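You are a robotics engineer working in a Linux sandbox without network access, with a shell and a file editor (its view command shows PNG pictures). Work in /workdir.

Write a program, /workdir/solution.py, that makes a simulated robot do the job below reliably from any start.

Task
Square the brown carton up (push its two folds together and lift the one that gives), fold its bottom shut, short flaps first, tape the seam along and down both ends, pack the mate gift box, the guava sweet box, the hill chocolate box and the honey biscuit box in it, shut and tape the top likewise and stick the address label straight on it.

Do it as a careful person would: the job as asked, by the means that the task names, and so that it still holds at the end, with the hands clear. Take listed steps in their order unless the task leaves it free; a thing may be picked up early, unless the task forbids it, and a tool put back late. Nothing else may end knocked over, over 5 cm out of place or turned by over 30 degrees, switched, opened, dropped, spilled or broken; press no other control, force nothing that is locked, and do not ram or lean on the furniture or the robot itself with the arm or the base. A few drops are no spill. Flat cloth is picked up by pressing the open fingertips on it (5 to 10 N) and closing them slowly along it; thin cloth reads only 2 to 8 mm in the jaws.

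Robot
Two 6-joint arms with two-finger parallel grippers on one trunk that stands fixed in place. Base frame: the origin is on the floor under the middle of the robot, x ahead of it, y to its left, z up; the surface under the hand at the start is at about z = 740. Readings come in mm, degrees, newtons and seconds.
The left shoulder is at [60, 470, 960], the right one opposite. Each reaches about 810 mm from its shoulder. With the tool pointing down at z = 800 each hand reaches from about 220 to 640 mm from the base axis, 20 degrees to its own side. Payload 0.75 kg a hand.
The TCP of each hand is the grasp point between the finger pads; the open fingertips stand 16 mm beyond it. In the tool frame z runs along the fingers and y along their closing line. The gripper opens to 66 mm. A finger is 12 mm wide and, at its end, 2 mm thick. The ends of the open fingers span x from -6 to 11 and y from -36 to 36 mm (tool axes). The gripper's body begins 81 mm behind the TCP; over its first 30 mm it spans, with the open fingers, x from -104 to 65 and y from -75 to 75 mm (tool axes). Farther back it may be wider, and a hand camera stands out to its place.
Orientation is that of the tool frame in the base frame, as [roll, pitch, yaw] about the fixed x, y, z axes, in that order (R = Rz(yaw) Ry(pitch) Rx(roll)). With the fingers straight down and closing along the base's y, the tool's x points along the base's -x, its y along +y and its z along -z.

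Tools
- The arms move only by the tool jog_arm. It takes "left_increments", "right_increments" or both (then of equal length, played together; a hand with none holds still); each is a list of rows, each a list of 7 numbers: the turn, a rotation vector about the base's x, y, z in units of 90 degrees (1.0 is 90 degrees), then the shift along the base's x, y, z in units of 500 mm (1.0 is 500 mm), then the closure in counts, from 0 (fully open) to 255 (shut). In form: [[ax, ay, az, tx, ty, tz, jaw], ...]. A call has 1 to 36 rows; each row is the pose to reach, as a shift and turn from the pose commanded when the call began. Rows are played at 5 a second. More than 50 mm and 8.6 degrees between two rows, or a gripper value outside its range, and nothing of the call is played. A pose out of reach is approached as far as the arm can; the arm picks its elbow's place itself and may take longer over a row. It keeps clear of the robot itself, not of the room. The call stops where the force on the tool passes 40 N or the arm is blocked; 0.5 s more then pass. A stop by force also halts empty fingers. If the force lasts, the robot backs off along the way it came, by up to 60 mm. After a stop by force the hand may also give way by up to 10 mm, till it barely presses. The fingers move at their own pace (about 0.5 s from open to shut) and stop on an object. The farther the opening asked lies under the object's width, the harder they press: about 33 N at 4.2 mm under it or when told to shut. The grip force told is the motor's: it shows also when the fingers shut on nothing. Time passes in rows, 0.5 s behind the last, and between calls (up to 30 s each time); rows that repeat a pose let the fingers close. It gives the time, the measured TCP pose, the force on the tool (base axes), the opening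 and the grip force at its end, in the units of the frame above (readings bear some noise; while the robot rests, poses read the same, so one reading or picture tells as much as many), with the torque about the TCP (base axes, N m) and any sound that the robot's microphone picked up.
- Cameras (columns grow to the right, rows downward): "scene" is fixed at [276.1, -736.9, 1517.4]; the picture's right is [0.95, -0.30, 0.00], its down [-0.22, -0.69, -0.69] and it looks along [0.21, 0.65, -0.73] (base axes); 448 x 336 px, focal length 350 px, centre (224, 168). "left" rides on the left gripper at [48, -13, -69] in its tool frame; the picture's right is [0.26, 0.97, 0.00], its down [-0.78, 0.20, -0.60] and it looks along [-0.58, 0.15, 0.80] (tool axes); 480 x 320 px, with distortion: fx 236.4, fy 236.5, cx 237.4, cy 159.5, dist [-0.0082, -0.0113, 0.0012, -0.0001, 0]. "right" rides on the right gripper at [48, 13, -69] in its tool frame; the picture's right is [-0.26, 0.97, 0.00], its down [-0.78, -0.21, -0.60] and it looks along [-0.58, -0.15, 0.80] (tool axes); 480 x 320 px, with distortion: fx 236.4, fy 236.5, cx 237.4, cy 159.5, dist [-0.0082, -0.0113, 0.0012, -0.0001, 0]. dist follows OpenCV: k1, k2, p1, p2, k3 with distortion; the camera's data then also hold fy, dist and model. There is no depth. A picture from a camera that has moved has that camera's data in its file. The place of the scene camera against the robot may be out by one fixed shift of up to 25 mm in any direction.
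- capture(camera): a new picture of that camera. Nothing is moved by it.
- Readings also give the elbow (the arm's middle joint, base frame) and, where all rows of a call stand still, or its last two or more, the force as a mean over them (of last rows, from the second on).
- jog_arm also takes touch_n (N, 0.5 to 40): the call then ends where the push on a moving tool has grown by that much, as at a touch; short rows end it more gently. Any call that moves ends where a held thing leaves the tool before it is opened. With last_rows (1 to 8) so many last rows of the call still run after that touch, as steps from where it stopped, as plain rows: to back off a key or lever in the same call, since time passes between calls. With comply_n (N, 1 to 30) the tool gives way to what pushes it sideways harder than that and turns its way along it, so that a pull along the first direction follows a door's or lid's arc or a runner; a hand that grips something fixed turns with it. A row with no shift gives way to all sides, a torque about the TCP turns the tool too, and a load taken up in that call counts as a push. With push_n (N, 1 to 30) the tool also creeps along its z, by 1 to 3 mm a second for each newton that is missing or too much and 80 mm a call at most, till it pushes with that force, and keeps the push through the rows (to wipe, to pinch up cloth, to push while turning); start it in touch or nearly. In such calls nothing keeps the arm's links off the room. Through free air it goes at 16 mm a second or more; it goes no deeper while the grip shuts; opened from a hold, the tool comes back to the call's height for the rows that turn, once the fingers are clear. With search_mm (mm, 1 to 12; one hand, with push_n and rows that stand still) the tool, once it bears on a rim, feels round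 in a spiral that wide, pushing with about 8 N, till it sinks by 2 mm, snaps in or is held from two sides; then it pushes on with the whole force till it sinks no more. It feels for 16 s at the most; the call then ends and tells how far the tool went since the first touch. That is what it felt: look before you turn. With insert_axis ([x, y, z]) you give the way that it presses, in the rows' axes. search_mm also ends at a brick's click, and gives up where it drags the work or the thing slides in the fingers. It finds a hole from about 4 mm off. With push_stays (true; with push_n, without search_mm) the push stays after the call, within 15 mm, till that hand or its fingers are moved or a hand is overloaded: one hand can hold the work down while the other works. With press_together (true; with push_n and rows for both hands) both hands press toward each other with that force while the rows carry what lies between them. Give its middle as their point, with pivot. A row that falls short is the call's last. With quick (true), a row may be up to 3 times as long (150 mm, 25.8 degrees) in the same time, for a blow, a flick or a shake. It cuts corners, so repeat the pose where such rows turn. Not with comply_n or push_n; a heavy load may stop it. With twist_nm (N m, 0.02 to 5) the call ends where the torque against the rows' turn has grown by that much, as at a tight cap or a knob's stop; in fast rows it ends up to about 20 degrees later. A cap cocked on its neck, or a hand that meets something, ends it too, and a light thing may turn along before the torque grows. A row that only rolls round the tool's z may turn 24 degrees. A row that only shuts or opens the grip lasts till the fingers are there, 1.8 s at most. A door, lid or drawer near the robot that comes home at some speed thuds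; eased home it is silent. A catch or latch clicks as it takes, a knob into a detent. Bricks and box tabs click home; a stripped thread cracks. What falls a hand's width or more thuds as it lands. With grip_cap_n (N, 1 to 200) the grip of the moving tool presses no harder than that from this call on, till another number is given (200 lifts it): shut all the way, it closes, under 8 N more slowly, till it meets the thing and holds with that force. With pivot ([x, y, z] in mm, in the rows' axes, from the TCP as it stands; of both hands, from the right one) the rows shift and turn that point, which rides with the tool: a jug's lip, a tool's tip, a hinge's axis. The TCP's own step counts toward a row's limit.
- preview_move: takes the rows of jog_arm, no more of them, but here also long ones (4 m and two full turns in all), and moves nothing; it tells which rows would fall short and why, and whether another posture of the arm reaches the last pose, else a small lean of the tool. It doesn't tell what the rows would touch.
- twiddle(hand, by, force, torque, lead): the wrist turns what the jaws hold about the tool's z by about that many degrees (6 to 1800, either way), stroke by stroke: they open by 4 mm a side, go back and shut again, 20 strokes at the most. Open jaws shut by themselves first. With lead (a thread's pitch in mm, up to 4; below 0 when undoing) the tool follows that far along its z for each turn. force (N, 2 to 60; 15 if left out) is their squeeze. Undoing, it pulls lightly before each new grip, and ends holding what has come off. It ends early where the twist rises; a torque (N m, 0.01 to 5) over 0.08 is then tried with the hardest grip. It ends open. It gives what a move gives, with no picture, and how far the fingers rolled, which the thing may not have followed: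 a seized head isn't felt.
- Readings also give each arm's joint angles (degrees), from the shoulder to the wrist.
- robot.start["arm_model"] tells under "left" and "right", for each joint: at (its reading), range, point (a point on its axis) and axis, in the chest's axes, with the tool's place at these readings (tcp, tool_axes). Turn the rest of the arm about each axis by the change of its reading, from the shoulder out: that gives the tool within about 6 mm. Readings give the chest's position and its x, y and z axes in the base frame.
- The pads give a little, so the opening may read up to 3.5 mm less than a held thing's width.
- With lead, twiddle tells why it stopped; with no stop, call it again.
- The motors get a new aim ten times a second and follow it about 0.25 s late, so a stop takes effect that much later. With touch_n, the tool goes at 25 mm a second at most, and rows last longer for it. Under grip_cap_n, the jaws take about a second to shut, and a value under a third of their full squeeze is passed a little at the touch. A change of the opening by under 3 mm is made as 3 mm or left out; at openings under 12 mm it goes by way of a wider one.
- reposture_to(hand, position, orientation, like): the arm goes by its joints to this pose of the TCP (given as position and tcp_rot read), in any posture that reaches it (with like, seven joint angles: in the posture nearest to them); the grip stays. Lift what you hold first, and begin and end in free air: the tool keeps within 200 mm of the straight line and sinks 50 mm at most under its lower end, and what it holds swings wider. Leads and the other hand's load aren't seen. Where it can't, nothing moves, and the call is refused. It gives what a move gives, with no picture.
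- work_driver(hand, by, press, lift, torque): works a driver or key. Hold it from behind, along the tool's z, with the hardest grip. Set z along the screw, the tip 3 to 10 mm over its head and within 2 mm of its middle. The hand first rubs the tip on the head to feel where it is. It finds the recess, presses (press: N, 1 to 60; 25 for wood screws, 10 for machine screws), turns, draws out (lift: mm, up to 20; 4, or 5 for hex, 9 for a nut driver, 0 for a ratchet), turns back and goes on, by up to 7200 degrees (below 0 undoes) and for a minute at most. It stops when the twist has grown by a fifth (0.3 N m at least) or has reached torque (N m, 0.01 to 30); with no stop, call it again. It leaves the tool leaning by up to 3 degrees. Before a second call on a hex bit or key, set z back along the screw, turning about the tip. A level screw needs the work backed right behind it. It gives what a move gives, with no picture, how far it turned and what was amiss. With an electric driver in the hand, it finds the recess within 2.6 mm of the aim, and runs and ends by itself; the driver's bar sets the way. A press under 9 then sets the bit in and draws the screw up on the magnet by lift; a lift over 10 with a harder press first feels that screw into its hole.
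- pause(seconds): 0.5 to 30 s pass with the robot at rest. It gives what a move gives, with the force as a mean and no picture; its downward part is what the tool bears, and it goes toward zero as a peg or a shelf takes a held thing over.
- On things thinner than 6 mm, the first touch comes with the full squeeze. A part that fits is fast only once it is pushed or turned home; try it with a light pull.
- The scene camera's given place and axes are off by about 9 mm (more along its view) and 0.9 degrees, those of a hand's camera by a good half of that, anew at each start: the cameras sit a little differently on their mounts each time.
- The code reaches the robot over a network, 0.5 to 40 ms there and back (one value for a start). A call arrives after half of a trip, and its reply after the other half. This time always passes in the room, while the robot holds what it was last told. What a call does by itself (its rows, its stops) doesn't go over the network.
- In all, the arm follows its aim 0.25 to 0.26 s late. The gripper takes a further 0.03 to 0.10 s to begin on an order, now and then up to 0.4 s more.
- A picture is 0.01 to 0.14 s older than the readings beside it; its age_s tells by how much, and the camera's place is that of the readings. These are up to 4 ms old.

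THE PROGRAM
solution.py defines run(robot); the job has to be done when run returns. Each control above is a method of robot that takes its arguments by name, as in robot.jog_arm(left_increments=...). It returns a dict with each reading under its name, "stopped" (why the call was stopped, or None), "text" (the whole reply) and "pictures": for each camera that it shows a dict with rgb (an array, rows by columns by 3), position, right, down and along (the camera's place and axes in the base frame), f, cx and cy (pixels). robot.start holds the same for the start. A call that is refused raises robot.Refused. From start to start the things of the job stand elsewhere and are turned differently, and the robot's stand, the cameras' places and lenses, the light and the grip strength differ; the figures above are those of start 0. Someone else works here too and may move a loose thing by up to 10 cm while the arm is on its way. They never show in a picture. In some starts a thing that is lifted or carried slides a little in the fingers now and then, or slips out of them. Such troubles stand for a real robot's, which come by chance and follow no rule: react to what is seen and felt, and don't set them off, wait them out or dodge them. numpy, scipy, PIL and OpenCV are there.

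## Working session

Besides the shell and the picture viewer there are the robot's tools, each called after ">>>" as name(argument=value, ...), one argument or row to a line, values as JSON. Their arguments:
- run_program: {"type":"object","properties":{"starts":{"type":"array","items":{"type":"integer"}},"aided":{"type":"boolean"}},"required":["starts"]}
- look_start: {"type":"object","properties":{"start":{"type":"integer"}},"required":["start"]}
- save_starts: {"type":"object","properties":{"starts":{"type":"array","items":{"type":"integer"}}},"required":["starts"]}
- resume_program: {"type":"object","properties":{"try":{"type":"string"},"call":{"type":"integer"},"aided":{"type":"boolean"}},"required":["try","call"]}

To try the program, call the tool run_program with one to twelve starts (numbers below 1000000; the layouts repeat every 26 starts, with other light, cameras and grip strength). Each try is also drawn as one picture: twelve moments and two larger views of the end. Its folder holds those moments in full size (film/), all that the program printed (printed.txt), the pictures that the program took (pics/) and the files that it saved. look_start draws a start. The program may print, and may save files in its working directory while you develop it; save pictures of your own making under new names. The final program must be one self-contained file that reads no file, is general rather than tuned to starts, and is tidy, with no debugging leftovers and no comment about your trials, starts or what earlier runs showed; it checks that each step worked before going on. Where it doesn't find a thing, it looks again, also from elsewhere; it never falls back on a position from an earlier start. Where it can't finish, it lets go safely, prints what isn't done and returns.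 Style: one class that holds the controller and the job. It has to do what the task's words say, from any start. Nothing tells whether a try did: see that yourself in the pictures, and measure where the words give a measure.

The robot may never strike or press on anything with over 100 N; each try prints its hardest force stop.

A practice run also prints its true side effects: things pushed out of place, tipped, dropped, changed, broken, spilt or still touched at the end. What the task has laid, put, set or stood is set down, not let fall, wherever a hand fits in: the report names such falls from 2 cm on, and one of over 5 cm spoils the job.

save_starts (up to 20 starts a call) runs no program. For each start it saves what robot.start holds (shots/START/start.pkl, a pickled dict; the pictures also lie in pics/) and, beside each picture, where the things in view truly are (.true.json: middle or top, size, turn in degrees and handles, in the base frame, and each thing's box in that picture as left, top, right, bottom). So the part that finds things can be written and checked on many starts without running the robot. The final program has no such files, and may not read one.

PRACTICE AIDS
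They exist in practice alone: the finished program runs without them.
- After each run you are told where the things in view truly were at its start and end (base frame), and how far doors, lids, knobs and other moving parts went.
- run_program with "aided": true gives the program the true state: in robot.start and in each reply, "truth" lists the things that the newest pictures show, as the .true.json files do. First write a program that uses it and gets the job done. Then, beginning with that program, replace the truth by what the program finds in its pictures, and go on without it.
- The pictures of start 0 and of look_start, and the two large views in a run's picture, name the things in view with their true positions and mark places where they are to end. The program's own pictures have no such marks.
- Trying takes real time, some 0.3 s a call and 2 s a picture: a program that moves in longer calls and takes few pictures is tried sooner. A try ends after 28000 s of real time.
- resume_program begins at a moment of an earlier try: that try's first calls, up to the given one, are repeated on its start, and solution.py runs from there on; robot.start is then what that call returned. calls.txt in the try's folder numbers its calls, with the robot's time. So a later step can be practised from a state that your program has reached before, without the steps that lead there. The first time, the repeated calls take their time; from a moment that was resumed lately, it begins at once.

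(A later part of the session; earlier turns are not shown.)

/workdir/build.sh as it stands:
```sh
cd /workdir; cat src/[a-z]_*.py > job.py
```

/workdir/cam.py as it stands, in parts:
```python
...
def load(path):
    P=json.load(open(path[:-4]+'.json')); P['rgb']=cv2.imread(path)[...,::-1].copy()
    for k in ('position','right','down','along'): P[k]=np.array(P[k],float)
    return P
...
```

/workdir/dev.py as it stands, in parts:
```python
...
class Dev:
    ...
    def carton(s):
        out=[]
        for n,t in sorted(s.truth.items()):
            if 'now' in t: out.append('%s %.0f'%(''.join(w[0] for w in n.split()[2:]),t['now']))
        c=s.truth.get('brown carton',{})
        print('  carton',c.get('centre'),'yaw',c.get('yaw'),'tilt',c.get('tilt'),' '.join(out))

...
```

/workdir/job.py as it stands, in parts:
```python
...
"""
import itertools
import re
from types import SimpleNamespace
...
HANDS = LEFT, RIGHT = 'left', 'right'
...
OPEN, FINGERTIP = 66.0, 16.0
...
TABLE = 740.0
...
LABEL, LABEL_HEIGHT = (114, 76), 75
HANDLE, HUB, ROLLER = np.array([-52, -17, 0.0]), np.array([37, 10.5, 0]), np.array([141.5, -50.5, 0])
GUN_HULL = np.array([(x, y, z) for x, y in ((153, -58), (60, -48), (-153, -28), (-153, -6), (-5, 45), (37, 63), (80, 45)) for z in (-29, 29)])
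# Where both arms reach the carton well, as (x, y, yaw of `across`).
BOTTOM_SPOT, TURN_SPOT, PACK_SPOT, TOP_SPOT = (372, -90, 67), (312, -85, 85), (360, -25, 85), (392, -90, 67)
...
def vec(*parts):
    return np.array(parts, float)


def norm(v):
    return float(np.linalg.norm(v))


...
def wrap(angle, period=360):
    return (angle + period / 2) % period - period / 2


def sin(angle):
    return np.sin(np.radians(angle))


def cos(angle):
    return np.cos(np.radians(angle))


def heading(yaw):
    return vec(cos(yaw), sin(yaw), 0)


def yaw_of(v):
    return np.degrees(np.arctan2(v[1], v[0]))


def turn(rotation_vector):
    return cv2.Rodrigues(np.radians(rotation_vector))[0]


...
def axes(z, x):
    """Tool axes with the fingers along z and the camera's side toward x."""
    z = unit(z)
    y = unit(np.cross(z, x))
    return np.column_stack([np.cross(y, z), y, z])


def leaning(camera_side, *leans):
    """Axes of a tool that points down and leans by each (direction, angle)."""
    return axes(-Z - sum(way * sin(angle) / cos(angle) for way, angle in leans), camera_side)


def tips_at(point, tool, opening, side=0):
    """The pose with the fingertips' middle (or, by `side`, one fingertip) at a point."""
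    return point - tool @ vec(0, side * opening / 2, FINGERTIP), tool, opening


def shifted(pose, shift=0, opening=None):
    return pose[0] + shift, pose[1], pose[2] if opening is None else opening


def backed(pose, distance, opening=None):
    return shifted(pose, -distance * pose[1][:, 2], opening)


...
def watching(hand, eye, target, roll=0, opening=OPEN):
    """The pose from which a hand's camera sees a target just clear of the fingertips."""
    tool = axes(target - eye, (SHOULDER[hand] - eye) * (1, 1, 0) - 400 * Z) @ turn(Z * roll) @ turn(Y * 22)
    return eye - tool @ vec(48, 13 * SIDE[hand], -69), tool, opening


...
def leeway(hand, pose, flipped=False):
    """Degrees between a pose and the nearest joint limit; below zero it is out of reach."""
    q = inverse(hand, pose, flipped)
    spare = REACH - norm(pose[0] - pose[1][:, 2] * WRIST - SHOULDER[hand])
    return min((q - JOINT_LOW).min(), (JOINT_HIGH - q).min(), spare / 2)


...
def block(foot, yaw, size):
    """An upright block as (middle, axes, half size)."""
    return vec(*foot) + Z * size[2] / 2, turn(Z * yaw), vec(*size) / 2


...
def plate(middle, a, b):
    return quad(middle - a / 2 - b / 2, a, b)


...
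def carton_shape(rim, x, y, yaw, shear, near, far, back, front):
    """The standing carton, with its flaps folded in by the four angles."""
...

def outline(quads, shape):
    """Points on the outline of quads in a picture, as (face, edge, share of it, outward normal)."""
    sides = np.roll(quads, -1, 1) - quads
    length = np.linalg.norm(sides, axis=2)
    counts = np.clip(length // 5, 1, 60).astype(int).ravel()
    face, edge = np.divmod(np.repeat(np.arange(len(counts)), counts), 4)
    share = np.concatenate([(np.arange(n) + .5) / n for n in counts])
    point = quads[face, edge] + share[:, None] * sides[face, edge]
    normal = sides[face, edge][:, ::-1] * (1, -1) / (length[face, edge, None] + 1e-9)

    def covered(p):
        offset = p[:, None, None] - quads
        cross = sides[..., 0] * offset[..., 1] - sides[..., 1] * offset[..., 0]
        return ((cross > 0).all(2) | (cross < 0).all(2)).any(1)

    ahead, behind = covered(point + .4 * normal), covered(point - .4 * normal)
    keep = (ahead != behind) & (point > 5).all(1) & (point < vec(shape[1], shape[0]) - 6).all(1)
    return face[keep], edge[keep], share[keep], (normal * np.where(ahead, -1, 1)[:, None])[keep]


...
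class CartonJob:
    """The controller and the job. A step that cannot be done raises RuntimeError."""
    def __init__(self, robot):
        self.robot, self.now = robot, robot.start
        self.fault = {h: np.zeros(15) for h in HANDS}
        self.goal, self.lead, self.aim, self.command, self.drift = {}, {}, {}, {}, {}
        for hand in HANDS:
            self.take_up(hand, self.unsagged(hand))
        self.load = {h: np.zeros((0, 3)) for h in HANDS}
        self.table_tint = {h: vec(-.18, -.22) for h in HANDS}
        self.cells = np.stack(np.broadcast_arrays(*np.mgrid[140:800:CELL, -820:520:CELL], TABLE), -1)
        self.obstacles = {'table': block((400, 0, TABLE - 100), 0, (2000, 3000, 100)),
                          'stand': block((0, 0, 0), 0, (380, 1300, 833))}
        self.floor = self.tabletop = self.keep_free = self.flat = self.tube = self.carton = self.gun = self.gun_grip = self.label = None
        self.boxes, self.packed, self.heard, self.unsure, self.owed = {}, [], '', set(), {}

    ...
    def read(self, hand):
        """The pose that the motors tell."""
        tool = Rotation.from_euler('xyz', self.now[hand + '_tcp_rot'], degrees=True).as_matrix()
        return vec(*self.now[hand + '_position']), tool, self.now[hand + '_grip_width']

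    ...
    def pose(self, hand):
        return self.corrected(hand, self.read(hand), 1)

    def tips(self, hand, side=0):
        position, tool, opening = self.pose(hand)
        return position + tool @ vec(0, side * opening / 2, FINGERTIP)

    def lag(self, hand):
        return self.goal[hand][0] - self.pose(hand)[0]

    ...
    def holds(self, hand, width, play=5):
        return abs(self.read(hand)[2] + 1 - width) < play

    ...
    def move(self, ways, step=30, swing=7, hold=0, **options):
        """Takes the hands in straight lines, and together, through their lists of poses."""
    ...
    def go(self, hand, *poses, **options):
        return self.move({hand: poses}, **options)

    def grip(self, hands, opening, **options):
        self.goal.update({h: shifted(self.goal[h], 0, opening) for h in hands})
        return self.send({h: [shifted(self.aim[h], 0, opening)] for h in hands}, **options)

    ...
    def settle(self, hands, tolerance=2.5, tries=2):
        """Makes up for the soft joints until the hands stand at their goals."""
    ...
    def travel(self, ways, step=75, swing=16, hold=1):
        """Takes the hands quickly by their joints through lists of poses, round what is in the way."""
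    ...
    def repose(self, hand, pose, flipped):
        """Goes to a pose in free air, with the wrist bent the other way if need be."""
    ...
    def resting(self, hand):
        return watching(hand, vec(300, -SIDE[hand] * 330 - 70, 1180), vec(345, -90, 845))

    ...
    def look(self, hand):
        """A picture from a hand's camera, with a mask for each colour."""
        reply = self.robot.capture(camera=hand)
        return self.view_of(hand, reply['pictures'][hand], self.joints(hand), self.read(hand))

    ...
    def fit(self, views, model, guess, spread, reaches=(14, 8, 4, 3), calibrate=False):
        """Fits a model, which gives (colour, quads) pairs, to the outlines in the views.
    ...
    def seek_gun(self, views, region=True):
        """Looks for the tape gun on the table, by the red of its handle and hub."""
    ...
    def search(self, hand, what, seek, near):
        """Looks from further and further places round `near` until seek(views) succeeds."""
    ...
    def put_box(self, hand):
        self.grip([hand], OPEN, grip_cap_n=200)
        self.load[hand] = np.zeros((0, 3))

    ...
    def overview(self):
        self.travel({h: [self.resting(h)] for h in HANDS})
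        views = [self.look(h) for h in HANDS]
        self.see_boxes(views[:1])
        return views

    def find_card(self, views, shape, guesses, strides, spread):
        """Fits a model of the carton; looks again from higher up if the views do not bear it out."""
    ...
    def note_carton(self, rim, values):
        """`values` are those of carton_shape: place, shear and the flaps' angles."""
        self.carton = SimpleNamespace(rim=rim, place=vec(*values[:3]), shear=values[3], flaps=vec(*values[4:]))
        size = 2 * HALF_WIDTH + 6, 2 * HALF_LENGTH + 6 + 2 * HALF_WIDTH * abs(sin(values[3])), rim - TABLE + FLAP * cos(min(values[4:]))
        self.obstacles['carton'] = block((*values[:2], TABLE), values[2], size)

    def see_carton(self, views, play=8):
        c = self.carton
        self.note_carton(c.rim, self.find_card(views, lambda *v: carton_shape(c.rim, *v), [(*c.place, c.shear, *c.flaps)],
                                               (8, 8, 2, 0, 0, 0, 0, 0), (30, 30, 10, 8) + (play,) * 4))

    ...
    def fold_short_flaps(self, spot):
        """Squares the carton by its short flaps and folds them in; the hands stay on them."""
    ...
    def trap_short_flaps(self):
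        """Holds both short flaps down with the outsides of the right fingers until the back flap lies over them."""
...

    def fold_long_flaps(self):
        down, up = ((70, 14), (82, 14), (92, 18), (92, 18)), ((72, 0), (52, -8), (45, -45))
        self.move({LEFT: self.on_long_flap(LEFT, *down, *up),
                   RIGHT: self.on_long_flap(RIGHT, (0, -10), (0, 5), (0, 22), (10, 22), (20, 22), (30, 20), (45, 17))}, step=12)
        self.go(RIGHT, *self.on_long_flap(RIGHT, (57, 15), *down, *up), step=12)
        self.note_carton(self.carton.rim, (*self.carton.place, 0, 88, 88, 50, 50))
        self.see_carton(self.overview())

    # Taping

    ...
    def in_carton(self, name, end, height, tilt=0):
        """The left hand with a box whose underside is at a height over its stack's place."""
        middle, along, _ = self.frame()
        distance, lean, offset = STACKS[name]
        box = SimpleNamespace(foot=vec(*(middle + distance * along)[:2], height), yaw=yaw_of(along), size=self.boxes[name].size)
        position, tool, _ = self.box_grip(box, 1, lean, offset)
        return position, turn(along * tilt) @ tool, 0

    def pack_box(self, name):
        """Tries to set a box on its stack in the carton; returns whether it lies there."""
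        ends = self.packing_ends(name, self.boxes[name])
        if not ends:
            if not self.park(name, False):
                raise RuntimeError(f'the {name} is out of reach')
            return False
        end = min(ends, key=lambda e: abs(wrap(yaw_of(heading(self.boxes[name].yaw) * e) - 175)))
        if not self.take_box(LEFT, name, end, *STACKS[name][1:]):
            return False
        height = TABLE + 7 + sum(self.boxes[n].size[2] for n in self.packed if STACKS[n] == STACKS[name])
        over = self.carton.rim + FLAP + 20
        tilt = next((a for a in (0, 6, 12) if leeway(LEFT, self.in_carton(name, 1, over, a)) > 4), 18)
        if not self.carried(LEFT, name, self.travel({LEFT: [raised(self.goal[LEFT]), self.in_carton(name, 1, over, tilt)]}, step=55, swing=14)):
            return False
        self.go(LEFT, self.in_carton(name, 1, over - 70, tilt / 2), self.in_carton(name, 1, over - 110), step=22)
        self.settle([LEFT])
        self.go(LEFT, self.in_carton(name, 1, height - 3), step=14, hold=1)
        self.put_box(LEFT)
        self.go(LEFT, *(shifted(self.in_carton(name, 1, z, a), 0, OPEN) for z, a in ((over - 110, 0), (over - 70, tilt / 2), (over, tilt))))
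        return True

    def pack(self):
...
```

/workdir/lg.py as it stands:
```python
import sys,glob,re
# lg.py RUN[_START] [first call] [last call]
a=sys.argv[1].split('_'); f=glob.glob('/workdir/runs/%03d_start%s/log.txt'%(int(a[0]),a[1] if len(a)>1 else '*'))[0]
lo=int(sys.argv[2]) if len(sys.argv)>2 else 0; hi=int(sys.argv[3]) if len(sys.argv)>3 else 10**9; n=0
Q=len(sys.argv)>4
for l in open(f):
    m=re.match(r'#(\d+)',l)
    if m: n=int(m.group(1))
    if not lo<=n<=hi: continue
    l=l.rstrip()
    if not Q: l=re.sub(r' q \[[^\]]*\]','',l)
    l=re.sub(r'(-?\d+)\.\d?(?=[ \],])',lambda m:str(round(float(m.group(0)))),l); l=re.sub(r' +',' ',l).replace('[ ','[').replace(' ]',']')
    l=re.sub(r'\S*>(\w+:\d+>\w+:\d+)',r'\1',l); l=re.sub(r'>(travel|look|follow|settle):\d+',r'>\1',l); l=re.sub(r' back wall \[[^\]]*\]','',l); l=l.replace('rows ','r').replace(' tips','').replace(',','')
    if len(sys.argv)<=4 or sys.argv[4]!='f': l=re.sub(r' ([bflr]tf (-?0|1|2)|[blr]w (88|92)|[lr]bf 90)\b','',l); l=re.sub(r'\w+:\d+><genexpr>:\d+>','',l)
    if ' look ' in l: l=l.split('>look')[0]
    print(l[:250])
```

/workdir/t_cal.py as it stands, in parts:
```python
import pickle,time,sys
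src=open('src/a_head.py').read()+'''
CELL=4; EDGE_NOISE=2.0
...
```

View /workdir/view/a.png

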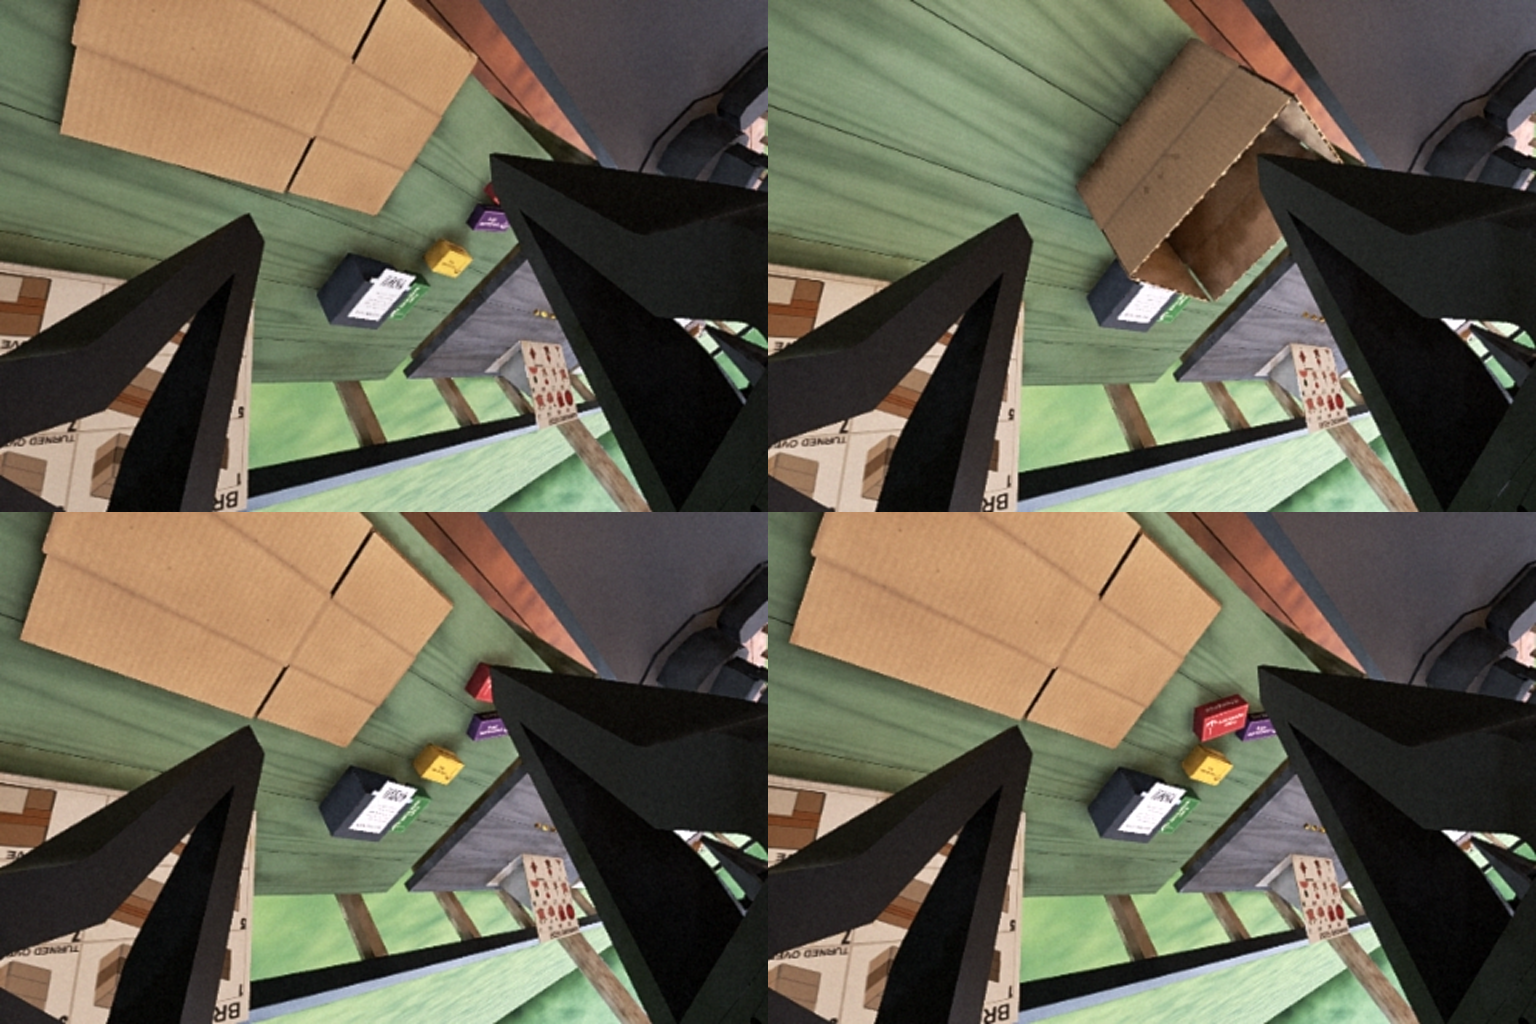

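```bash
cd /workdir; cp -r src src_088; cat > src/g_tape.py <<'E'

    # Taping

    def on_handle(self, up, opening):
        """The right hand on the handle of the gun where it lies."""
        frame = turn(Z * self.gun[2])
        return vec(*self.gun[:2], TABLE + 29 + up) + frame @ HANDLE, frame @ turn(Y * -36) @ turn(X * 180), opening

    def rolling(self, distance, up, tilt, aside=0):
        """The right hand with the gun's roller at a place by the seam, and its handle raised by `tilt`."""
        middle, along, across = self.frame()
        frame = np.column_stack([-along * cos(tilt) - Z * sin(tilt), Z * cos(tilt) - along * sin(tilt), -across])
        roller = middle + distance * along + aside * across + (up + 2) * Z
        return roller + frame @ (GUN_GRIP - ROLLER), frame @ GUN_SAG, 0

    def take_gun(self, near):
        """Looks closely at the gun and lifts it by its handle."""
        for _ in range(6):
            if self.gun is None:
                self.search(RIGHT, 'tape gun', lambda views: self.seek_gun(views, self.cells[..., 1] < near[1] + 280), near)
            before = self.gun
            self.travel({RIGHT: [self.on_handle(140, OPEN)]})
            if not self.seek_gun([self.look(RIGHT)], np.linalg.norm(self.cells[..., :2] - before[:2], axis=2) < 240):
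                self.gun = None
            elif norm(self.gun[:2] - before[:2]) < 25 and abs(wrap(self.gun[2] - before[2])) < 12:
                self.go(RIGHT, self.on_handle(42, 56))
                self.settle([RIGHT])
                self.go(RIGHT, self.on_handle(0, 56), step=15)
                self.settle([RIGHT], tries=1)
                self.grip([RIGHT], 0)
                if self.holds(RIGHT, 23, 3) and not self.go(RIGHT, self.on_handle(70, 0), step=12):
                    self.load[RIGHT] = (GUN_HULL - GUN_GRIP) @ GUN_SAG
                    del self.obstacles['gun']
                    return
                self.go(RIGHT, self.on_handle(0, 0), self.on_handle(0, 56), self.on_handle(60, 56), step=15)
        raise RuntimeError('the tape gun is not to be gripped')

    def has_gun(self, stop=None):
        if stop == 'slip' or not self.holds(RIGHT, 23, 4):
            self.load[RIGHT] = np.zeros((0, 3))
        return len(self.load[RIGHT]) > 0

    def bring_gun(self, pose, left=None):
        """Carries the gun to a pose, and the left hand to another; if it has slipped out, it is picked up again."""
        for _ in range(3):
            if not self.has_gun():
                self.gun, near = None, self.tips(RIGHT)
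                self.go(RIGHT, shifted(self.goal[RIGHT], 50 * Z, OPEN))
                self.travel({LEFT: [self.resting(LEFT)]})
                self.take_gun(near)
            ways = {RIGHT: [shifted(self.goal[RIGHT], 100 * Z)] * (self.goal[RIGHT][0][2] < TABLE + 150) + [pose]}
            if self.has_gun(self.travel(ways | ({LEFT: [left]} if left else {}), step=55, swing=12)):
                return
        raise RuntimeError('the tape gun keeps slipping out')

    def put_gun(self):
        for _ in range(3):
            self.gun = self.gun_home
            self.bring_gun(self.on_handle(170, 0), self.resting(LEFT))
            self.gun = self.gun_home
            if self.has_gun(self.go(RIGHT, self.on_handle(75, 0))):
                break
        self.go(RIGHT, self.on_handle(0, 0), step=12, hold=1)
        self.load[RIGHT] = np.zeros((0, 3))
        self.grip([RIGHT], 56)
        self.go(RIGHT, self.on_handle(110, 56), step=28)
        self.obstacles['gun'] = block((*self.gun[:2], TABLE), self.gun[2], (307, 125, 58))

    def astride(self, up):
        """The left hand with a fingertip on each long flap."""
        middle, along, _ = self.frame()
        return tips_at(middle + 62 * along + (up + 2) * Z, leaning(-along, (along, 38)), OPEN)

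    def beside_seam(self, up):
        """The left hand with both fingertips on the back flap, clear of the tape."""
        middle, along, across = self.frame()
        return tips_at(middle + 20 * along + 70 * across + (up + 2) * Z, leaning(across, (across, 45)), 56)

    def roll(self, *way, step=10, **options):
        """Takes the gun through places as `rolling` has them; returns the sounds that it made."""
        self.heard = ''
        if self.has_gun():
            self.has_gun(self.go(RIGHT, *(self.rolling(*place) for place in way), step=step, swing=4, **options))
        return self.heard

    def lay_tape(self, press, tab):
        """Rolls tape up the far end, along the seam and down the near end, while the left hand holds the carton.

        Tape only takes where the roller bears on the card, so the roller is aimed `press` into the end walls,
        where it is to run for the length of `tab`. Returns whether the tape was heard to run off all the way."""
        far, low, whole = press - 136, 13 - tab, False
        self.bring_gun(self.rolling(-175, 30, 86, -60), self.astride(75))
        self.go(LEFT, self.astride(40), self.astride(-14), step=15)
        self.roll((-160, -10, 86), (-158, low, 86), step=30)
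        self.roll((far, low, 86, 6), hold=1)
        if self.roll((far, low / 2, 85, 6), (far - 4, 0, 84, 6), step=8).endswith('rip'):
            top = self.roll((-112, 15, 76, 3), (-98, 16, 66), (-70, 8, 58))
            self.go(LEFT, self.astride(15), shifted(self.astride(40), 40 * self.frame()[2]), self.beside_seam(35), swing=8)
            self.go(LEFT, self.beside_seam(-14), step=14)
            top += self.roll((-30, 7, 54, -3), (40, 6, 48, -3), (114, 6, 36, -3), step=14)
            level = self.lag(RIGHT)[2]
            for edge in range(124, 165, 5):
                top += self.roll((edge, 6, 34, -3), step=7)
                if self.lag(RIGHT)[2] > level + 5:
                    break
            near, low = edge + 4 - press, 24 - tab
            wall = self.roll((edge - 3, 3, 33), (near + 8, 0, 32), (near, -4, 32), (near, low, 32), step=7)
            whole = 'rip' in top and 'snap' not in top and wall.startswith('heard: rip')
            self.roll((near, low, 42), (near + 14, low, 50), (edge + 6, low, 54), step=7)
            self.roll((165, -20, 58), (175, 10, 58), (175, 70, 58), (175, 70, 58, -100), step=25)
        else:
            self.roll((-160, 0, 86), (-175, 30, 86, -60), step=25)
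        self.go(LEFT, shifted(self.goal[LEFT], 65 * Z))
        return whole

    def tape(self, tab):
        """Tapes the seam, and sees that the flaps then stay down."""
        self.take_gun(vec(450, -520, TABLE))
        self.gun_home = self.gun
        taped = any(self.lay_tape(press, tab) for press in (33, 38, 42))
        self.put_gun()
        self.see_carton(self.overview(), (90, 90, 90, 90), (88, 88, 50, 50))
        if not taped or self.carton.flaps[2:].min() < 75:
            raise RuntimeError('the tape does not hold')
E
cat > src/i_label.py <<'E'

    # The label

    def at_label(self, middle, yaw, slant, opening, back=0):
        """The left jaws on the free end of a level label, which they come at from the side by `slant`."""
        way = heading(yaw - slant)
        point = middle - 45 * heading(yaw) + 18 * heading(yaw + 90) - back * way
        return tips_at(point, axes(way * cos(20) - Z * sin(20), np.cross(way, Z)), opening)

    def on_top(self, distance, up, opening):
        """The right fingertips on the label."""
        middle, along, across = self.frame()
        return tips_at(middle + distance * along + 40 * across + (up + 2) * Z, leaning(-Z, (-across, 29)), opening)

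    def take_label(self):
        """Peels the label off its feeder; returns the slant at which it is held."""
        self.search(LEFT, 'label', self.seek_label, vec(600, 100, TABLE) if self.label is None else self.label)
        middle, yaw = vec(*self.label[:2], TABLE + LABEL_HEIGHT), self.label[2]
        slant = next((a for a in (55, 62, 70, 78) if leeway(LEFT, self.at_label(middle, yaw, a, 0), True) > 6), 55)
        self.repose(LEFT, self.at_label(middle + 60 * Z, yaw, slant, 32, 70), True)
        self.go(LEFT, self.at_label(middle, yaw, slant, 32, 45))
        self.settle([LEFT], 1.5)
        self.go(LEFT, self.at_label(middle, yaw, slant, 32), step=12)
        self.settle([LEFT], 1.5, 1)
        self.grip([LEFT], 0)
        self.go(LEFT, *(self.at_label(middle - back * heading(yaw) + up * Z, yaw, slant, 0)
                        for back, up in ((10, 20), (20, 50), (40, 90), (80, 160))), step=12)
        return slant

    def see_label(self, views, middle, yaw, droop):
        """How far the label's middle and yaw are from those given; None if it is not seen near them."""
        guess = vec(*(middle - LABEL[0] / 2 * heading(yaw)), yaw, droop)
        values, _, agree = self.fit(views, lambda v: [('white', label_shape(*v))], guess, (15, 15, 2, 10, 1 + droop / 5), (16, 10, 6, 4))
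        shift = values[:3] + LABEL[0] / 2 * heading(values[3]) - middle
        return (shift * (1, 1, 0), values[3] - yaw) if agree > .35 else None

    def stick_label(self):
        """Lays the label on the back flap, its hanging end first, and smooths it down by spreading the right fingers."""
        def over(distance, up, opening=0, back=0):
            return self.at_label(spot + distance * along + up * Z, yaw, slant, opening, back)

        middle, along, across = self.frame()
        spot, yaw = middle + 42 * across + 2 * Z, yaw_of(-along)
        for _ in range(3):
            slant = self.take_label()
            self.move({LEFT: [over(-12, 150), over(-12, 95)],
                       RIGHT: [self.resting(RIGHT), watching(RIGHT, middle - 110 * across + 330 * Z, spot + 60 * Z)]})
            self.settle([LEFT], 1.5)
            if miss := self.see_label([self.look(RIGHT)], spot - 12 * along + 95 * Z, yaw, 58):
                break
            self.go(LEFT, over(-12, 150, OPEN, 60))
        else:
            raise RuntimeError('the label does not come off its feeder')
        spot, yaw = spot - miss[0] * (norm(miss[0]) > 7), yaw - miss[1] * (abs(miss[1]) > 3)
        self.go(LEFT, over(-10, 45), over(0, 12), step=9)
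        self.travel({RIGHT: [self.on_top(-24, 70, 4)]})
        self.go(RIGHT, self.on_top(-24, 20, 4), self.on_top(-24, -5, 4), step=14)
        self.go(RIGHT, self.on_top(-24, -5, 60), hold=2)
        self.go(LEFT, over(0, 12, 14), over(0, 12, 14, 40), step=8)
        self.go(LEFT, over(0, 70, 14, 110))
        self.go(RIGHT, self.on_top(-24, 15, 60), self.on_top(0, 15, 4), self.on_top(22, 15, 4), self.on_top(22, -5, 4), step=14, hold=1)
        self.go(RIGHT, self.on_top(22, -5, 60), hold=2)
        self.go(RIGHT, self.on_top(22, 80, 60))
        self.repose(LEFT, self.resting(LEFT), False)
        views = self.overview()
        self.see_carton(views, (90, 90, 90, 90))
        middle, along, across = self.frame()
        miss = self.see_label(views, middle + 42 * across + 2 * Z, yaw_of(-along), 0)
        if not miss or abs(miss[1]) > 8:
            raise RuntimeError('the label does not lie straight on the carton')
E
cat > src/z_tail.py <<'E'

    # The whole job

    def steps(self):
        def shut(side, spot, tab):
            return [(f'fold the short {side} flaps', lambda: self.fold_short_flaps(spot)),
                    (f'fold the long {side} flaps', self.fold_long_flaps), (f'tape the {side}', lambda: self.tape(tab))]

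        return [('find the things', self.survey), ('make room', self.make_room), ('square the carton up', self.square_up),
                ('stand it up', self.stand_up), *shut('bottom', BOTTOM_SPOT, 60), ('turn it over', self.turn_over),
                ('pack the boxes', self.pack), *shut('top', TOP_SPOT, 47), ('stick the label on', self.stick_label)]

    def let_go(self):
        """Sets down what the hands hold, and draws them back."""
        if self.gun_home is not None and self.has_gun():
            self.put_gun()
        for hand in HANDS:
            if len(self.load[hand]):
                position, tool, _ = self.pose(hand)
                self.go(hand, shifted(self.goal[hand], (TABLE - (self.load[hand] @ tool.T + position)[:, 2].min()) * Z), step=10, touch_n=12)
        self.grip(HANDS, OPEN)
        self.move({h: [shifted(backed(self.pose(h), 50), 60 * Z, OPEN)] for h in HANDS})

    def run(self):
        steps = self.steps()
        for k, (_, step) in enumerate(steps):
            try:
                step()
            except (RuntimeError, self.robot.Refused) as trouble:
                print(f'Stopped: {trouble}. Not done: ' + ', '.join(name for name, _ in steps[k:]) + '.')
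                with contextlib.suppress(RuntimeError, self.robot.Refused):
                    self.let_go()
                return
        print('The carton is packed, taped and labelled.')


def run(robot):
    CartonJob(robot).run()
E
python3 - <<'E'
def sub(p,*pairs):
    s=open(p).read()
    for a,b in pairs:
        assert s.count(a)==1,(p,a,s.count(a)); s=s.replace(a,b)
    open(p,'w').write(s)
sub('src/a_head.py',("import itertools\n","import contextlib\nimport itertools\n"),
 ("GUN_HULL = ","# Where the TCP holds the gun, and the tool's axes in the gun's once it has sagged in the jaws.\nGUN_GRIP, GUN_SAG = np.array([-56, -17, -2.0]), Rotation.from_euler('xy', (180, -51), degrees=True).as_matrix()\nGUN_HULL = "),
 ("def outline(quads",'''def label_shape(x, y, z, yaw, droop):
    """The label by the middle of its held end; the farther from there, the more steeply it hangs."""
    pieces = [LABEL[0] / 4 * (heading(yaw) * cos(droop * share) - Z * sin(droop * share)) for share in (0, .6, .9, 1)]
    return np.array([plate(vec(x, y, z) + end - piece / 2, piece, LABEL[1] * heading(yaw + 90))
                     for piece, end in zip(pieces, np.cumsum(pieces, 0))])


def outline(quads'''),
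 ("self.gun = self.gun_grip = self.label","self.gun = self.gun_home = self.label"))
sub('src/f_flaps.py',('''    def see_carton(self, views, play=8):
        c = self.carton
        self.note_carton(c.rim, self.find_card(views, lambda *v: carton_shape(c.rim, *v), [(*c.place, c.shear, *c.flaps)],
                                               (8, 8, 2, 0, 0, 0, 0, 0), (30, 30, 10, 8) + (play,) * 4))''',
'''    def see_carton(self, views, *flaps):
        """Finds the standing carton, with its flaps near one of the given sets of angles, or as they were."""
        c = self.carton
        guesses = [(*c.place, c.shear, *angles) for angles in flaps or [c.flaps]]
        self.note_carton(c.rim, self.find_card(views, lambda *v: carton_shape(c.rim, *v), guesses,
                                               (8, 8, 2, 0, 0, 0, 0, 0), (30, 30, 10, 8, 8, 8, 8, 8)))'''),
 ('''    def fold_long_flaps(self):
        down''','''    def fold_long_flaps(self):
        """Creases each long flap flat; they spring half way back, and keep the short ones down."""
        self.trap_short_flaps()
        down'''),
 ('''        self.note_carton(self.carton.rim, (*self.carton.place, 0, 88, 88, 50, 50))
        self.see_carton(self.overview())''','''        self.note_carton(self.carton.rim, (*self.carton.place, 0, 88, 88, 50, 50))
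        self.see_carton(self.overview(), (88, 88, 50, 50), (60, 60, 20, 20))
        if self.carton.flaps[2:].min() < 30:
            raise RuntimeError('the long flaps do not fold')'''))
sub('src/h_pack.py',('''        self.go(LEFT, self.in_carton(name, 1, height - 3), step=14, hold=1)
        self.put_box(LEFT)
''','''        self.go(LEFT, self.in_carton(name, 1, height - 3), step=14, hold=1)
        if self.lag(LEFT)[2] < -20:
            raise RuntimeError(f'the {name} does not go into the carton')
        self.put_box(LEFT)
'''))
E
sh build.sh; python3 - <<'E'
from job import *
print(np.abs(GUN_SAG-turn(Y*-51)@turn(X*180)).max())
E
python3 lg.py 088 160 234 | grep -v "^ T" | cut -c1-200
```

```text
#160 look left overview:929
#161 look right overview:929
 fit see_boxes:734>seek_box:720 [497 196 740 91] -> [497 200 741 91] sd [1 1 1 1] agree 1.00
 fit see_boxes:734>seek_box:720 [300 165 740 90] -> [300 165 740 90] sd [20 20 2 10] agree 0.00
 fit see_boxes:734>seek_box:720 [615 210 740 0] -> [621 214 740 1] sd [2 1 2 1] agree 0.95
 fit see_boxes:734>seek_box:720 [375 255 740 120] -> [375 255 740 120] sd [20 20 2 10] agree 0.00
 fit see_carton:1132>find_card:942 [362 -88 65 0 90 90 90 90] -> [370 -87 65 0 90 90 86 89] sd [1 1 0 0 8 8 2 3] agree 0.71
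== step 9 turn it over: call 161 sim 230 wall 368
#162 t233 turn_over:1355>travel r12 | l [451 37 931] lag [0 0 4] F [-9 4 2] w 66 | r [326 -228 932] lag [0 0 3] F [2 0 1] w 65.7
#163 t234 turn_over:1356>carry:1338 r3 | l [432 1 901] lag [2 0 4] F [-8 5 3] w 66 | r [342 -192 902] lag [1 0 2] F [-2 -2 4] w 65.7
#164 t235 turn_over:1356>carry:1339 r3 | l [426 -14 901] lag [-8 -7 4] F [-5 7 2] w 66 | r [349 -179 903] lag [0 3 3] F [-6 -6 4] w 65.7
#165 t237 turn_over:1356>carry:1341 r4 | l [428 -14 903] lag [-55 -38 3] F [0 20 2] w 66 | r [351 -178 904] lag [-3 12 8] F [-10 -16 -1] w 65.7
#166 t238 turn_over:1356>carry:1341 r2 | l [428 -14 929] lag [-56 -39 7] F [15 7 -6] w 66 | r [351 -178 932] lag [-4 11 8] F [-3 -10 -6] w 65.7
#167 t239 turn_over:1356>carry:1341 r6 | l [366 2 967] lag [-33 -23 8] F [7 12 -5] w 66 | r [350 -178 969] lag [-15 16 4] F [-2 -13 -4] w 65.7
#168 t241 turn_over:1356>carry:1341 r5 | l [336 4 965] lag [-29 -19 6] F [7 10 -6] w 66 | r [321 -176 966] lag [-14 13 4] F [3 -14 -4] w 65.7
#169 t242 turn_over:1356>carry:1341 r5 | l [320 5 928] lag [-26 -18 7] F [3 15 2] w 66 | r [305 -175 930] lag [-11 12 2] F [1 -15 2] w 65.7
#170 t244 turn_over:1356>carry:1341 r4 | l [320 6 883] lag [-25 -19 6] F [-2 23 6] w 66 | r [305 -175 885] lag [-11 12 0] F [-4 -18 10] w 64.6
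#171 t245 turn_over:1356>carry:1344 r4 | l [321 21 879] lag [0 0 3] F [3 -4 -4] w 66 | r [302 -190 880] lag [1 0 2] F [2 2 3] w 65.7
#172 t246 turn_over:1359>carry:1338 r3 | l [374 17 882] lag [1 -1 2] F [-5 2 3] w 66 | r [356 -194 881] lag [0 -1 3] F [-4 0 3] w 65.7
#173 t247 turn_over:1359>carry:1339 r2 | l [374 1 883] lag [-6 -5 2] F [-4 8 5] w 66 | r [357 -181 882] lag [-1 4 2] F [-5 -5 4] w 65.5
#174 t248 turn_over:1359>carry:1341 r3 | l [376 0 886] lag [-34 -23 4] F [3 18 -2] w 66 | r [358 -180 882] lag [-14 18 5] F [-5 -20 0] w 65.3
#175 t249 turn_over:1359>carry:1341 r3 | l [374 0 917] lag [-32 -24 3] F [8 11 -3] w 66 | r [357 -180 910] lag [-12 17 6] F [3 -15 -8] w 65.3
#176 t251 turn_over:1359>carry:1341 r5 | l [372 0 926] lag [-30 -24 3] F [5 15 -3] w 66 | r [357 -179 918] lag [-13 17 9] F [5 -15 -7] w 65.3
#177 t253 turn_over:1359>carry:1341 r7 | l [348 64 886] lag [-19 -18 8] F [5 13 -7] w 66 | r [343 -117 889] lag [-18 19 6] F [-4 -19 3] w 65.5
#178 t254 turn_over:1359>carry:1341 r4 | l [349 65 840] lag [-19 -20 7] F [-4 17 3] w 66 | r [344 -116 841] lag [-18 18 6] F [-2 -17 4] w 65.5
#179 t255 turn_over:1359>carry:1341 r2 | l [354 67 823] lag [-23 -22 7] F [2 15 -5] w 66 | r [341 -115 822] lag [-14 17 8] F [1 -14 -6] w 65.7
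#180 t256 turn_over:1359>carry:1344 r4 | l [354 86 818] lag [1 -2 3] F [4 -3 -5] w 66 | r [336 -132 819] lag [0 0 2] F [2 3 -2] w 65.7
#181 t257 turn_over:1361 r4 | l [360 139 896] lag [0 -1 4] F [6 -3 -4] w 66 | r [332 -187 896] lag [0 0 4] F [4 2 -4] w 65.7
 P182 front [374 61 792] -5 90 bbf 90 fbf 90
#183 t259 overview:928>travel r6 | l [327 190 1114] lag [0 -2 3] F [1 1 -4] w 66 | r [328 -336 1109] lag [0 1 2] F [0 1 -3] w 65.7
#184 look left overview:929
#185 look right overview:929
 fit see_boxes:734>seek_box:720 [497 196 740 91] -> [497 199 741 91] sd [1 0 1 1] agree 1.00
 fit see_boxes:734>seek_box:720 [300 165 740 90] -> [300 165 740 90] sd [20 20 2 10] agree 0.00
 fit see_boxes:734>seek_box:720 [615 210 740 0] -> [621 214 740 1] sd [2 1 2 1] agree 1.00
 fit see_boxes:734>seek_box:720 [375 255 740 120] -> [375 255 740 120] sd [20 20 2 10] agree 0.00
 fit see_carton:1132>find_card:942 [344 -25 89 0 0 0 0 0] -> [368 -22 84 3 0 0 -1 0] sd [1 1 1 1 2 1 1 1] agree 0.52
 fit see_carton:1132>find_card:942 [360 -25 85 0 0 0 0 0] -> [368 -22 84 3 0 0 -1 0] sd [1 1 1 1 2 1 1 1] agree 0.52
== step 10 pack the boxes: call 185 sim 259 wall 568
#186 t262 take_box:851>travel r6 | l [542 224 840] lag [2 -2 1] F [1 -1 2] w 65.7
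#187 look left take_box:852
 fit take_box:852>seek_box:720 [615 210 740 0] -> [620 208 740 0] sd [1 0 1 0] agree 0.90
#188 t263 pack_box:1381>take_box:862 r3 | l [599 215 790] lag [2 -2 3] F [-7 4 2] w 65.7
#189 t263 take_box:863>settle r1 | l [602 214 792] lag [-1 -1 1] F [-6 4 2] w 65.7
#190 t265 pack_box:1381>take_box:864 r3 | l [620 206 762] lag [-1 2 0] F [-7 4 1] w 65.7
#191 t266 pack_box:1381>take_box:866 r1 | l [622 206 762] lag [-2 2 0] F [-6 3 3] w 56.7
#192 t269 pack_box:1386>travel r12 | l [414 -30 968] lag [6 1 4] F [-6 9 -2] w 56.6
#193 t271 pack_box:1388 r6 | l [419 -26 857] lag [1 -2 5] F [-1 4 0] w 56.6
#194 t271 pack_box:1389>settle r1 | l [421 -28 862] lag [-1 0 0] F [-2 1 -2] w 56.6
#195 t274 pack_box:1390 r8 | l [420 -28 770] lag [0 0 -4] F [-3 8 4] w 54.9
#196 t276 pack_box:1391>put_box:886 r1 | l [421 -28 770] lag [-1 0 -4] F [0 1 0] w 65.8
#197 t278 pack_box:1392 r9 | l [418 -31 973] lag [1 1 -1] F [3 -8 -1] w 65.8
#198 t280 take_box:851>travel r9 | l [300 166 861] lag [0 0 1] F [-1 0 3] w 65.8
#199 look left take_box:852
 fit take_box:852>seek_box:720 [300 165 740 90] -> [300 164 742 90] sd [0 0 1 0] agree 1.00
#200 t282 pack_box:1381>take_box:862 r3 | l [299 184 792] lag [1 0 0] F [0 -1 2] w 65.8
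#201 t283 pack_box:1381>take_box:864 r3 | l [300 183 755] lag [0 -2 1] F [1 -1 2] w 65.8
#202 t284 pack_box:1381>take_box:866 r1 | l [298 185 753] lag [2 -3 3] F [0 1 2] w 53.2
#203 t287 pack_box:1386>travel r14 | l [325 -19 961] lag [1 -2 5] F [-6 11 -5] w 53.2
#204 t289 pack_box:1388 r6 | l [325 -17 852] lag [1 -1 4] F [-6 12 -3] w 53.2
#205 t290 pack_box:1389>settle r1 | l [327 -18 860] lag [-1 0 -4] F [-5 8 -4] w 53.2
#206 t291 pack_box:1389>settle r1 | l [326 -18 852] lag [0 0 4] F [4 -6 0] w 53.2
#207 t293 pack_box:1390 r8 | l [326 -18 760] lag [1 0 0] F [3 -5 9] w 53.2
#208 t294 pack_box:1391>put_box:886 r1 | l [326 -19 761] lag [0 1 -1] F [0 1 0] w 66.0
#209 t297 pack_box:1392 r9 | l [325 -22 966] lag [0 1 1] F [4 -7 1] w 66.0
#210 t299 take_box:851>travel r9 | l [338 317 826] lag [1 0 2] F [4 -2 -1] w 66.0
#211 look left take_box:852
 fit take_box:852>seek_box:720 [375 255 740 120] -> [373 257 737 120] sd [0 0 1 0] agree 0.83
#212 t300 pack_box:1381>take_box:862 r3 | l [363 273 777] lag [1 -1 2] F [-4 2 4] w 66.0
#213 t301 take_box:863>settle r1 | l [364 273 778] lag [0 0 1] F [0 0 -3] w 66.0
#214 t302 pack_box:1381>take_box:864 r3 | l [374 257 748] lag [-1 0 0] F [-3 2 3] w 66.0
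#215 t304 pack_box:1381>take_box:866 r1 | l [375 257 748] lag [-2 0 0] F [-2 2 3] w 47.6
#216 t308 pack_box:1386>travel r15 | l [418 -29 958] lag [1 1 0] F [-2 4 0] w 47.6
#217 t309 pack_box:1388 r6 | l [416 -28 844] lag [3 0 4] F [1 -2 1] w 47.6
#218 t310 pack_box:1389>settle r1 | l [420 -29 850] lag [-1 1 -2] F [-4 5 0] w 47.6
#219 t312 pack_box:1390 r6 | l [420 -28 796] lag [0 1 -4] F [-5 5 6] w 47.7
#220 t314 pack_box:1391>put_box:886 r1 | l [421 -28 797] lag [-1 1 -5] F [-1 2 0] w 65.7
#221 t316 pack_box:1392 r7 | l [421 -28 960] lag [-1 0 -2] F [0 0 -3] w 65.7
#222 t318 take_box:851>travel r9 | l [497 199 866] lag [0 -1 2] F [2 -1 2] w 65.7
#223 look left take_box:852
 fit take_box:852>seek_box:720 [497 196 740 91] -> [497 196 742 91] sd [0 0 1 0] agree 1.00
#224 t319 pack_box:1381>take_box:862 r3 | l [495 216 797] lag [1 0 1] F [0 0 2] w 65.7
#225 t320 pack_box:1381>take_box:864 r3 | l [496 217 760] lag [0 -2 2] F [1 -1 2] w 65.7
#226 t322 pack_box:1381>take_box:866 r1 | l [495 216 759] lag [1 -2 3] F [1 0 4] w 52.9
#227 t325 pack_box:1386>travel r15 | l [322 -20 969] lag [4 -1 3] F [-6 10 -4] w 52.6
#228 t327 pack_box:1388 r6 | l [325 -16 860] lag [1 -2 2] F [-6 12 -1] w 52.6
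#229 t328 pack_box:1389>settle r1 | l [326 -18 861] lag [0 0 1] F [-6 10 -2] w 52.6
#230 t329 pack_box:1390 r6 | l [327 -20 801] lag [-1 2 -1] F [-1 0 5] w 52.6
#231 t331 pack_box:1391>put_box:886 r1 | l [328 -21 802] lag [-1 3 -2] F [0 0 0] w 65.7
#232 t333 pack_box:1392 r8 | l [327 -22 972] lag [-1 1 0] F [-1 -1 -3] w 65.7
#233 t334 overview:928>travel r5 | l [327 190 1114] lag [0 -1 4] F [6 -5 3] w 66 | r [328 -337 1114] lag [0 2 -2] F [-1 0 0] w 65.7
#234 look left overview:929Traceback (most recent call last):
  File "<stdin>", line 6, in <module>
  File "<stdin>", line 4, in sub
AssertionError: ('src/a_head.py', 'self.gun = self.gun_grip = self.label', 0)
Traceback (most recent call last):
  File "<stdin>", line 2, in <module>
NameError: name 'GUN_SAG' is not defined
```

```bash
cd /workdir; cat > ed.py <<'E'
def sub(p,*pairs):
    p='/workdir/src/'+p; s=open(p).read()
    for a,b in pairs:
        assert s.count(a)==1,(p,a,s.count(a)); s=s.replace(a,b)
    open(p,'w').write(s)
E
python3 - <<'E'
from ed import sub
sub('a_head.py',("import itertools\n","import contextlib\nimport itertools\n"),
 ("GUN_HULL = ","# Where the TCP holds the gun, and the tool's axes in the gun's once it has sagged in the jaws.\nGUN_GRIP, GUN_SAG = np.array([-56, -17, -2.0]), Rotation.from_euler('xy', (180, -51), degrees=True).as_matrix()\nGUN_HULL = "),
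 ("def outline(quads",'''def label_shape(x, y, z, yaw, droop):
    """The label by the middle of its held end; the farther from there, the more steeply it hangs."""
    pieces = [LABEL[0] / 4 * (heading(yaw) * cos(droop * share) - Z * sin(droop * share)) for share in (0, .6, .9, 1)]
    return np.array([plate(vec(x, y, z) + end - piece / 2, piece, LABEL[1] * heading(yaw + 90))
                     for piece, end in zip(pieces, np.cumsum(pieces, 0))])


def outline(quads'''))
sub('b_move.py',("self.gun = self.gun_grip = self.label","self.gun = self.gun_home = self.label"))
sub('f_flaps.py',('''    def see_carton(self, views, play=8):
        c = self.carton
        self.note_carton(c.rim, self.find_card(views, lambda *v: carton_shape(c.rim, *v), [(*c.place, c.shear, *c.flaps)],
                                               (8, 8, 2, 0, 0, 0, 0, 0), (30, 30, 10, 8) + (play,) * 4))''',
'''    def see_carton(self, views, *flaps):
        """Finds the standing carton, with its flaps near one of the given sets of angles, or as they were."""
        c = self.carton
        guesses = [(*c.place, c.shear, *angles) for angles in flaps or [c.flaps]]
        self.note_carton(c.rim, self.find_card(views, lambda *v: carton_shape(c.rim, *v), guesses,
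                                               (8, 8, 2, 0, 0, 0, 0, 0), (30, 30, 10, 8, 8, 8, 8, 8)))'''),
 ('''    def fold_long_flaps(self):
        down''','''    def fold_long_flaps(self):
        """Creases each long flap flat; they spring half way back, and keep the short ones down."""
        self.trap_short_flaps()
        down'''),
 ('''        self.note_carton(self.carton.rim, (*self.carton.place, 0, 88, 88, 50, 50))
        self.see_carton(self.overview())''','''        self.note_carton(self.carton.rim, (*self.carton.place, 0, 88, 88, 50, 50))
        self.see_carton(self.overview(), (88, 88, 50, 50), (60, 60, 20, 20))
        if self.carton.flaps[2:].min() < 30:
            raise RuntimeError('the long flaps do not fold')'''))
sub('h_pack.py',('''        self.go(LEFT, self.in_carton(name, 1, height - 3), step=14, hold=1)
        self.put_box(LEFT)
''','''        self.go(LEFT, self.in_carton(name, 1, height - 3), step=14, hold=1)
        if self.lag(LEFT)[2] < -20:
            raise RuntimeError(f'the {name} does not go into the carton')
        self.put_box(LEFT)
'''))
E
sh build.sh; python3 - <<'E'
from job import *
print(np.abs(GUN_SAG-turn(Y*-51)@turn(X*180)).max())
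E
python3 vw.py 088 2 1 f184 f185 f160 f161 f234 f235; cat vv.py | head -40
```

```text
1.232595164407831e-32
import sys,glob,pickle,cv2
# vv.py RUN[_START] n n n : writes the raw views as rNNN.png
a=sys.argv[1].split('_'); d=glob.glob('/workdir/runs/%03d_start%s/'%(int(a[0]),a[1] if len(a)>1 else '*'))[0]
for n in sys.argv[2:]:
    v=pickle.load(open(d+'v%03d.pkl'%int(n),'rb')); cv2.imwrite(d+'r%03d.png'%int(n),cv2.resize(v['shot']['rgb'][...,::-1],None,fx=1.5,fy=1.5))
```

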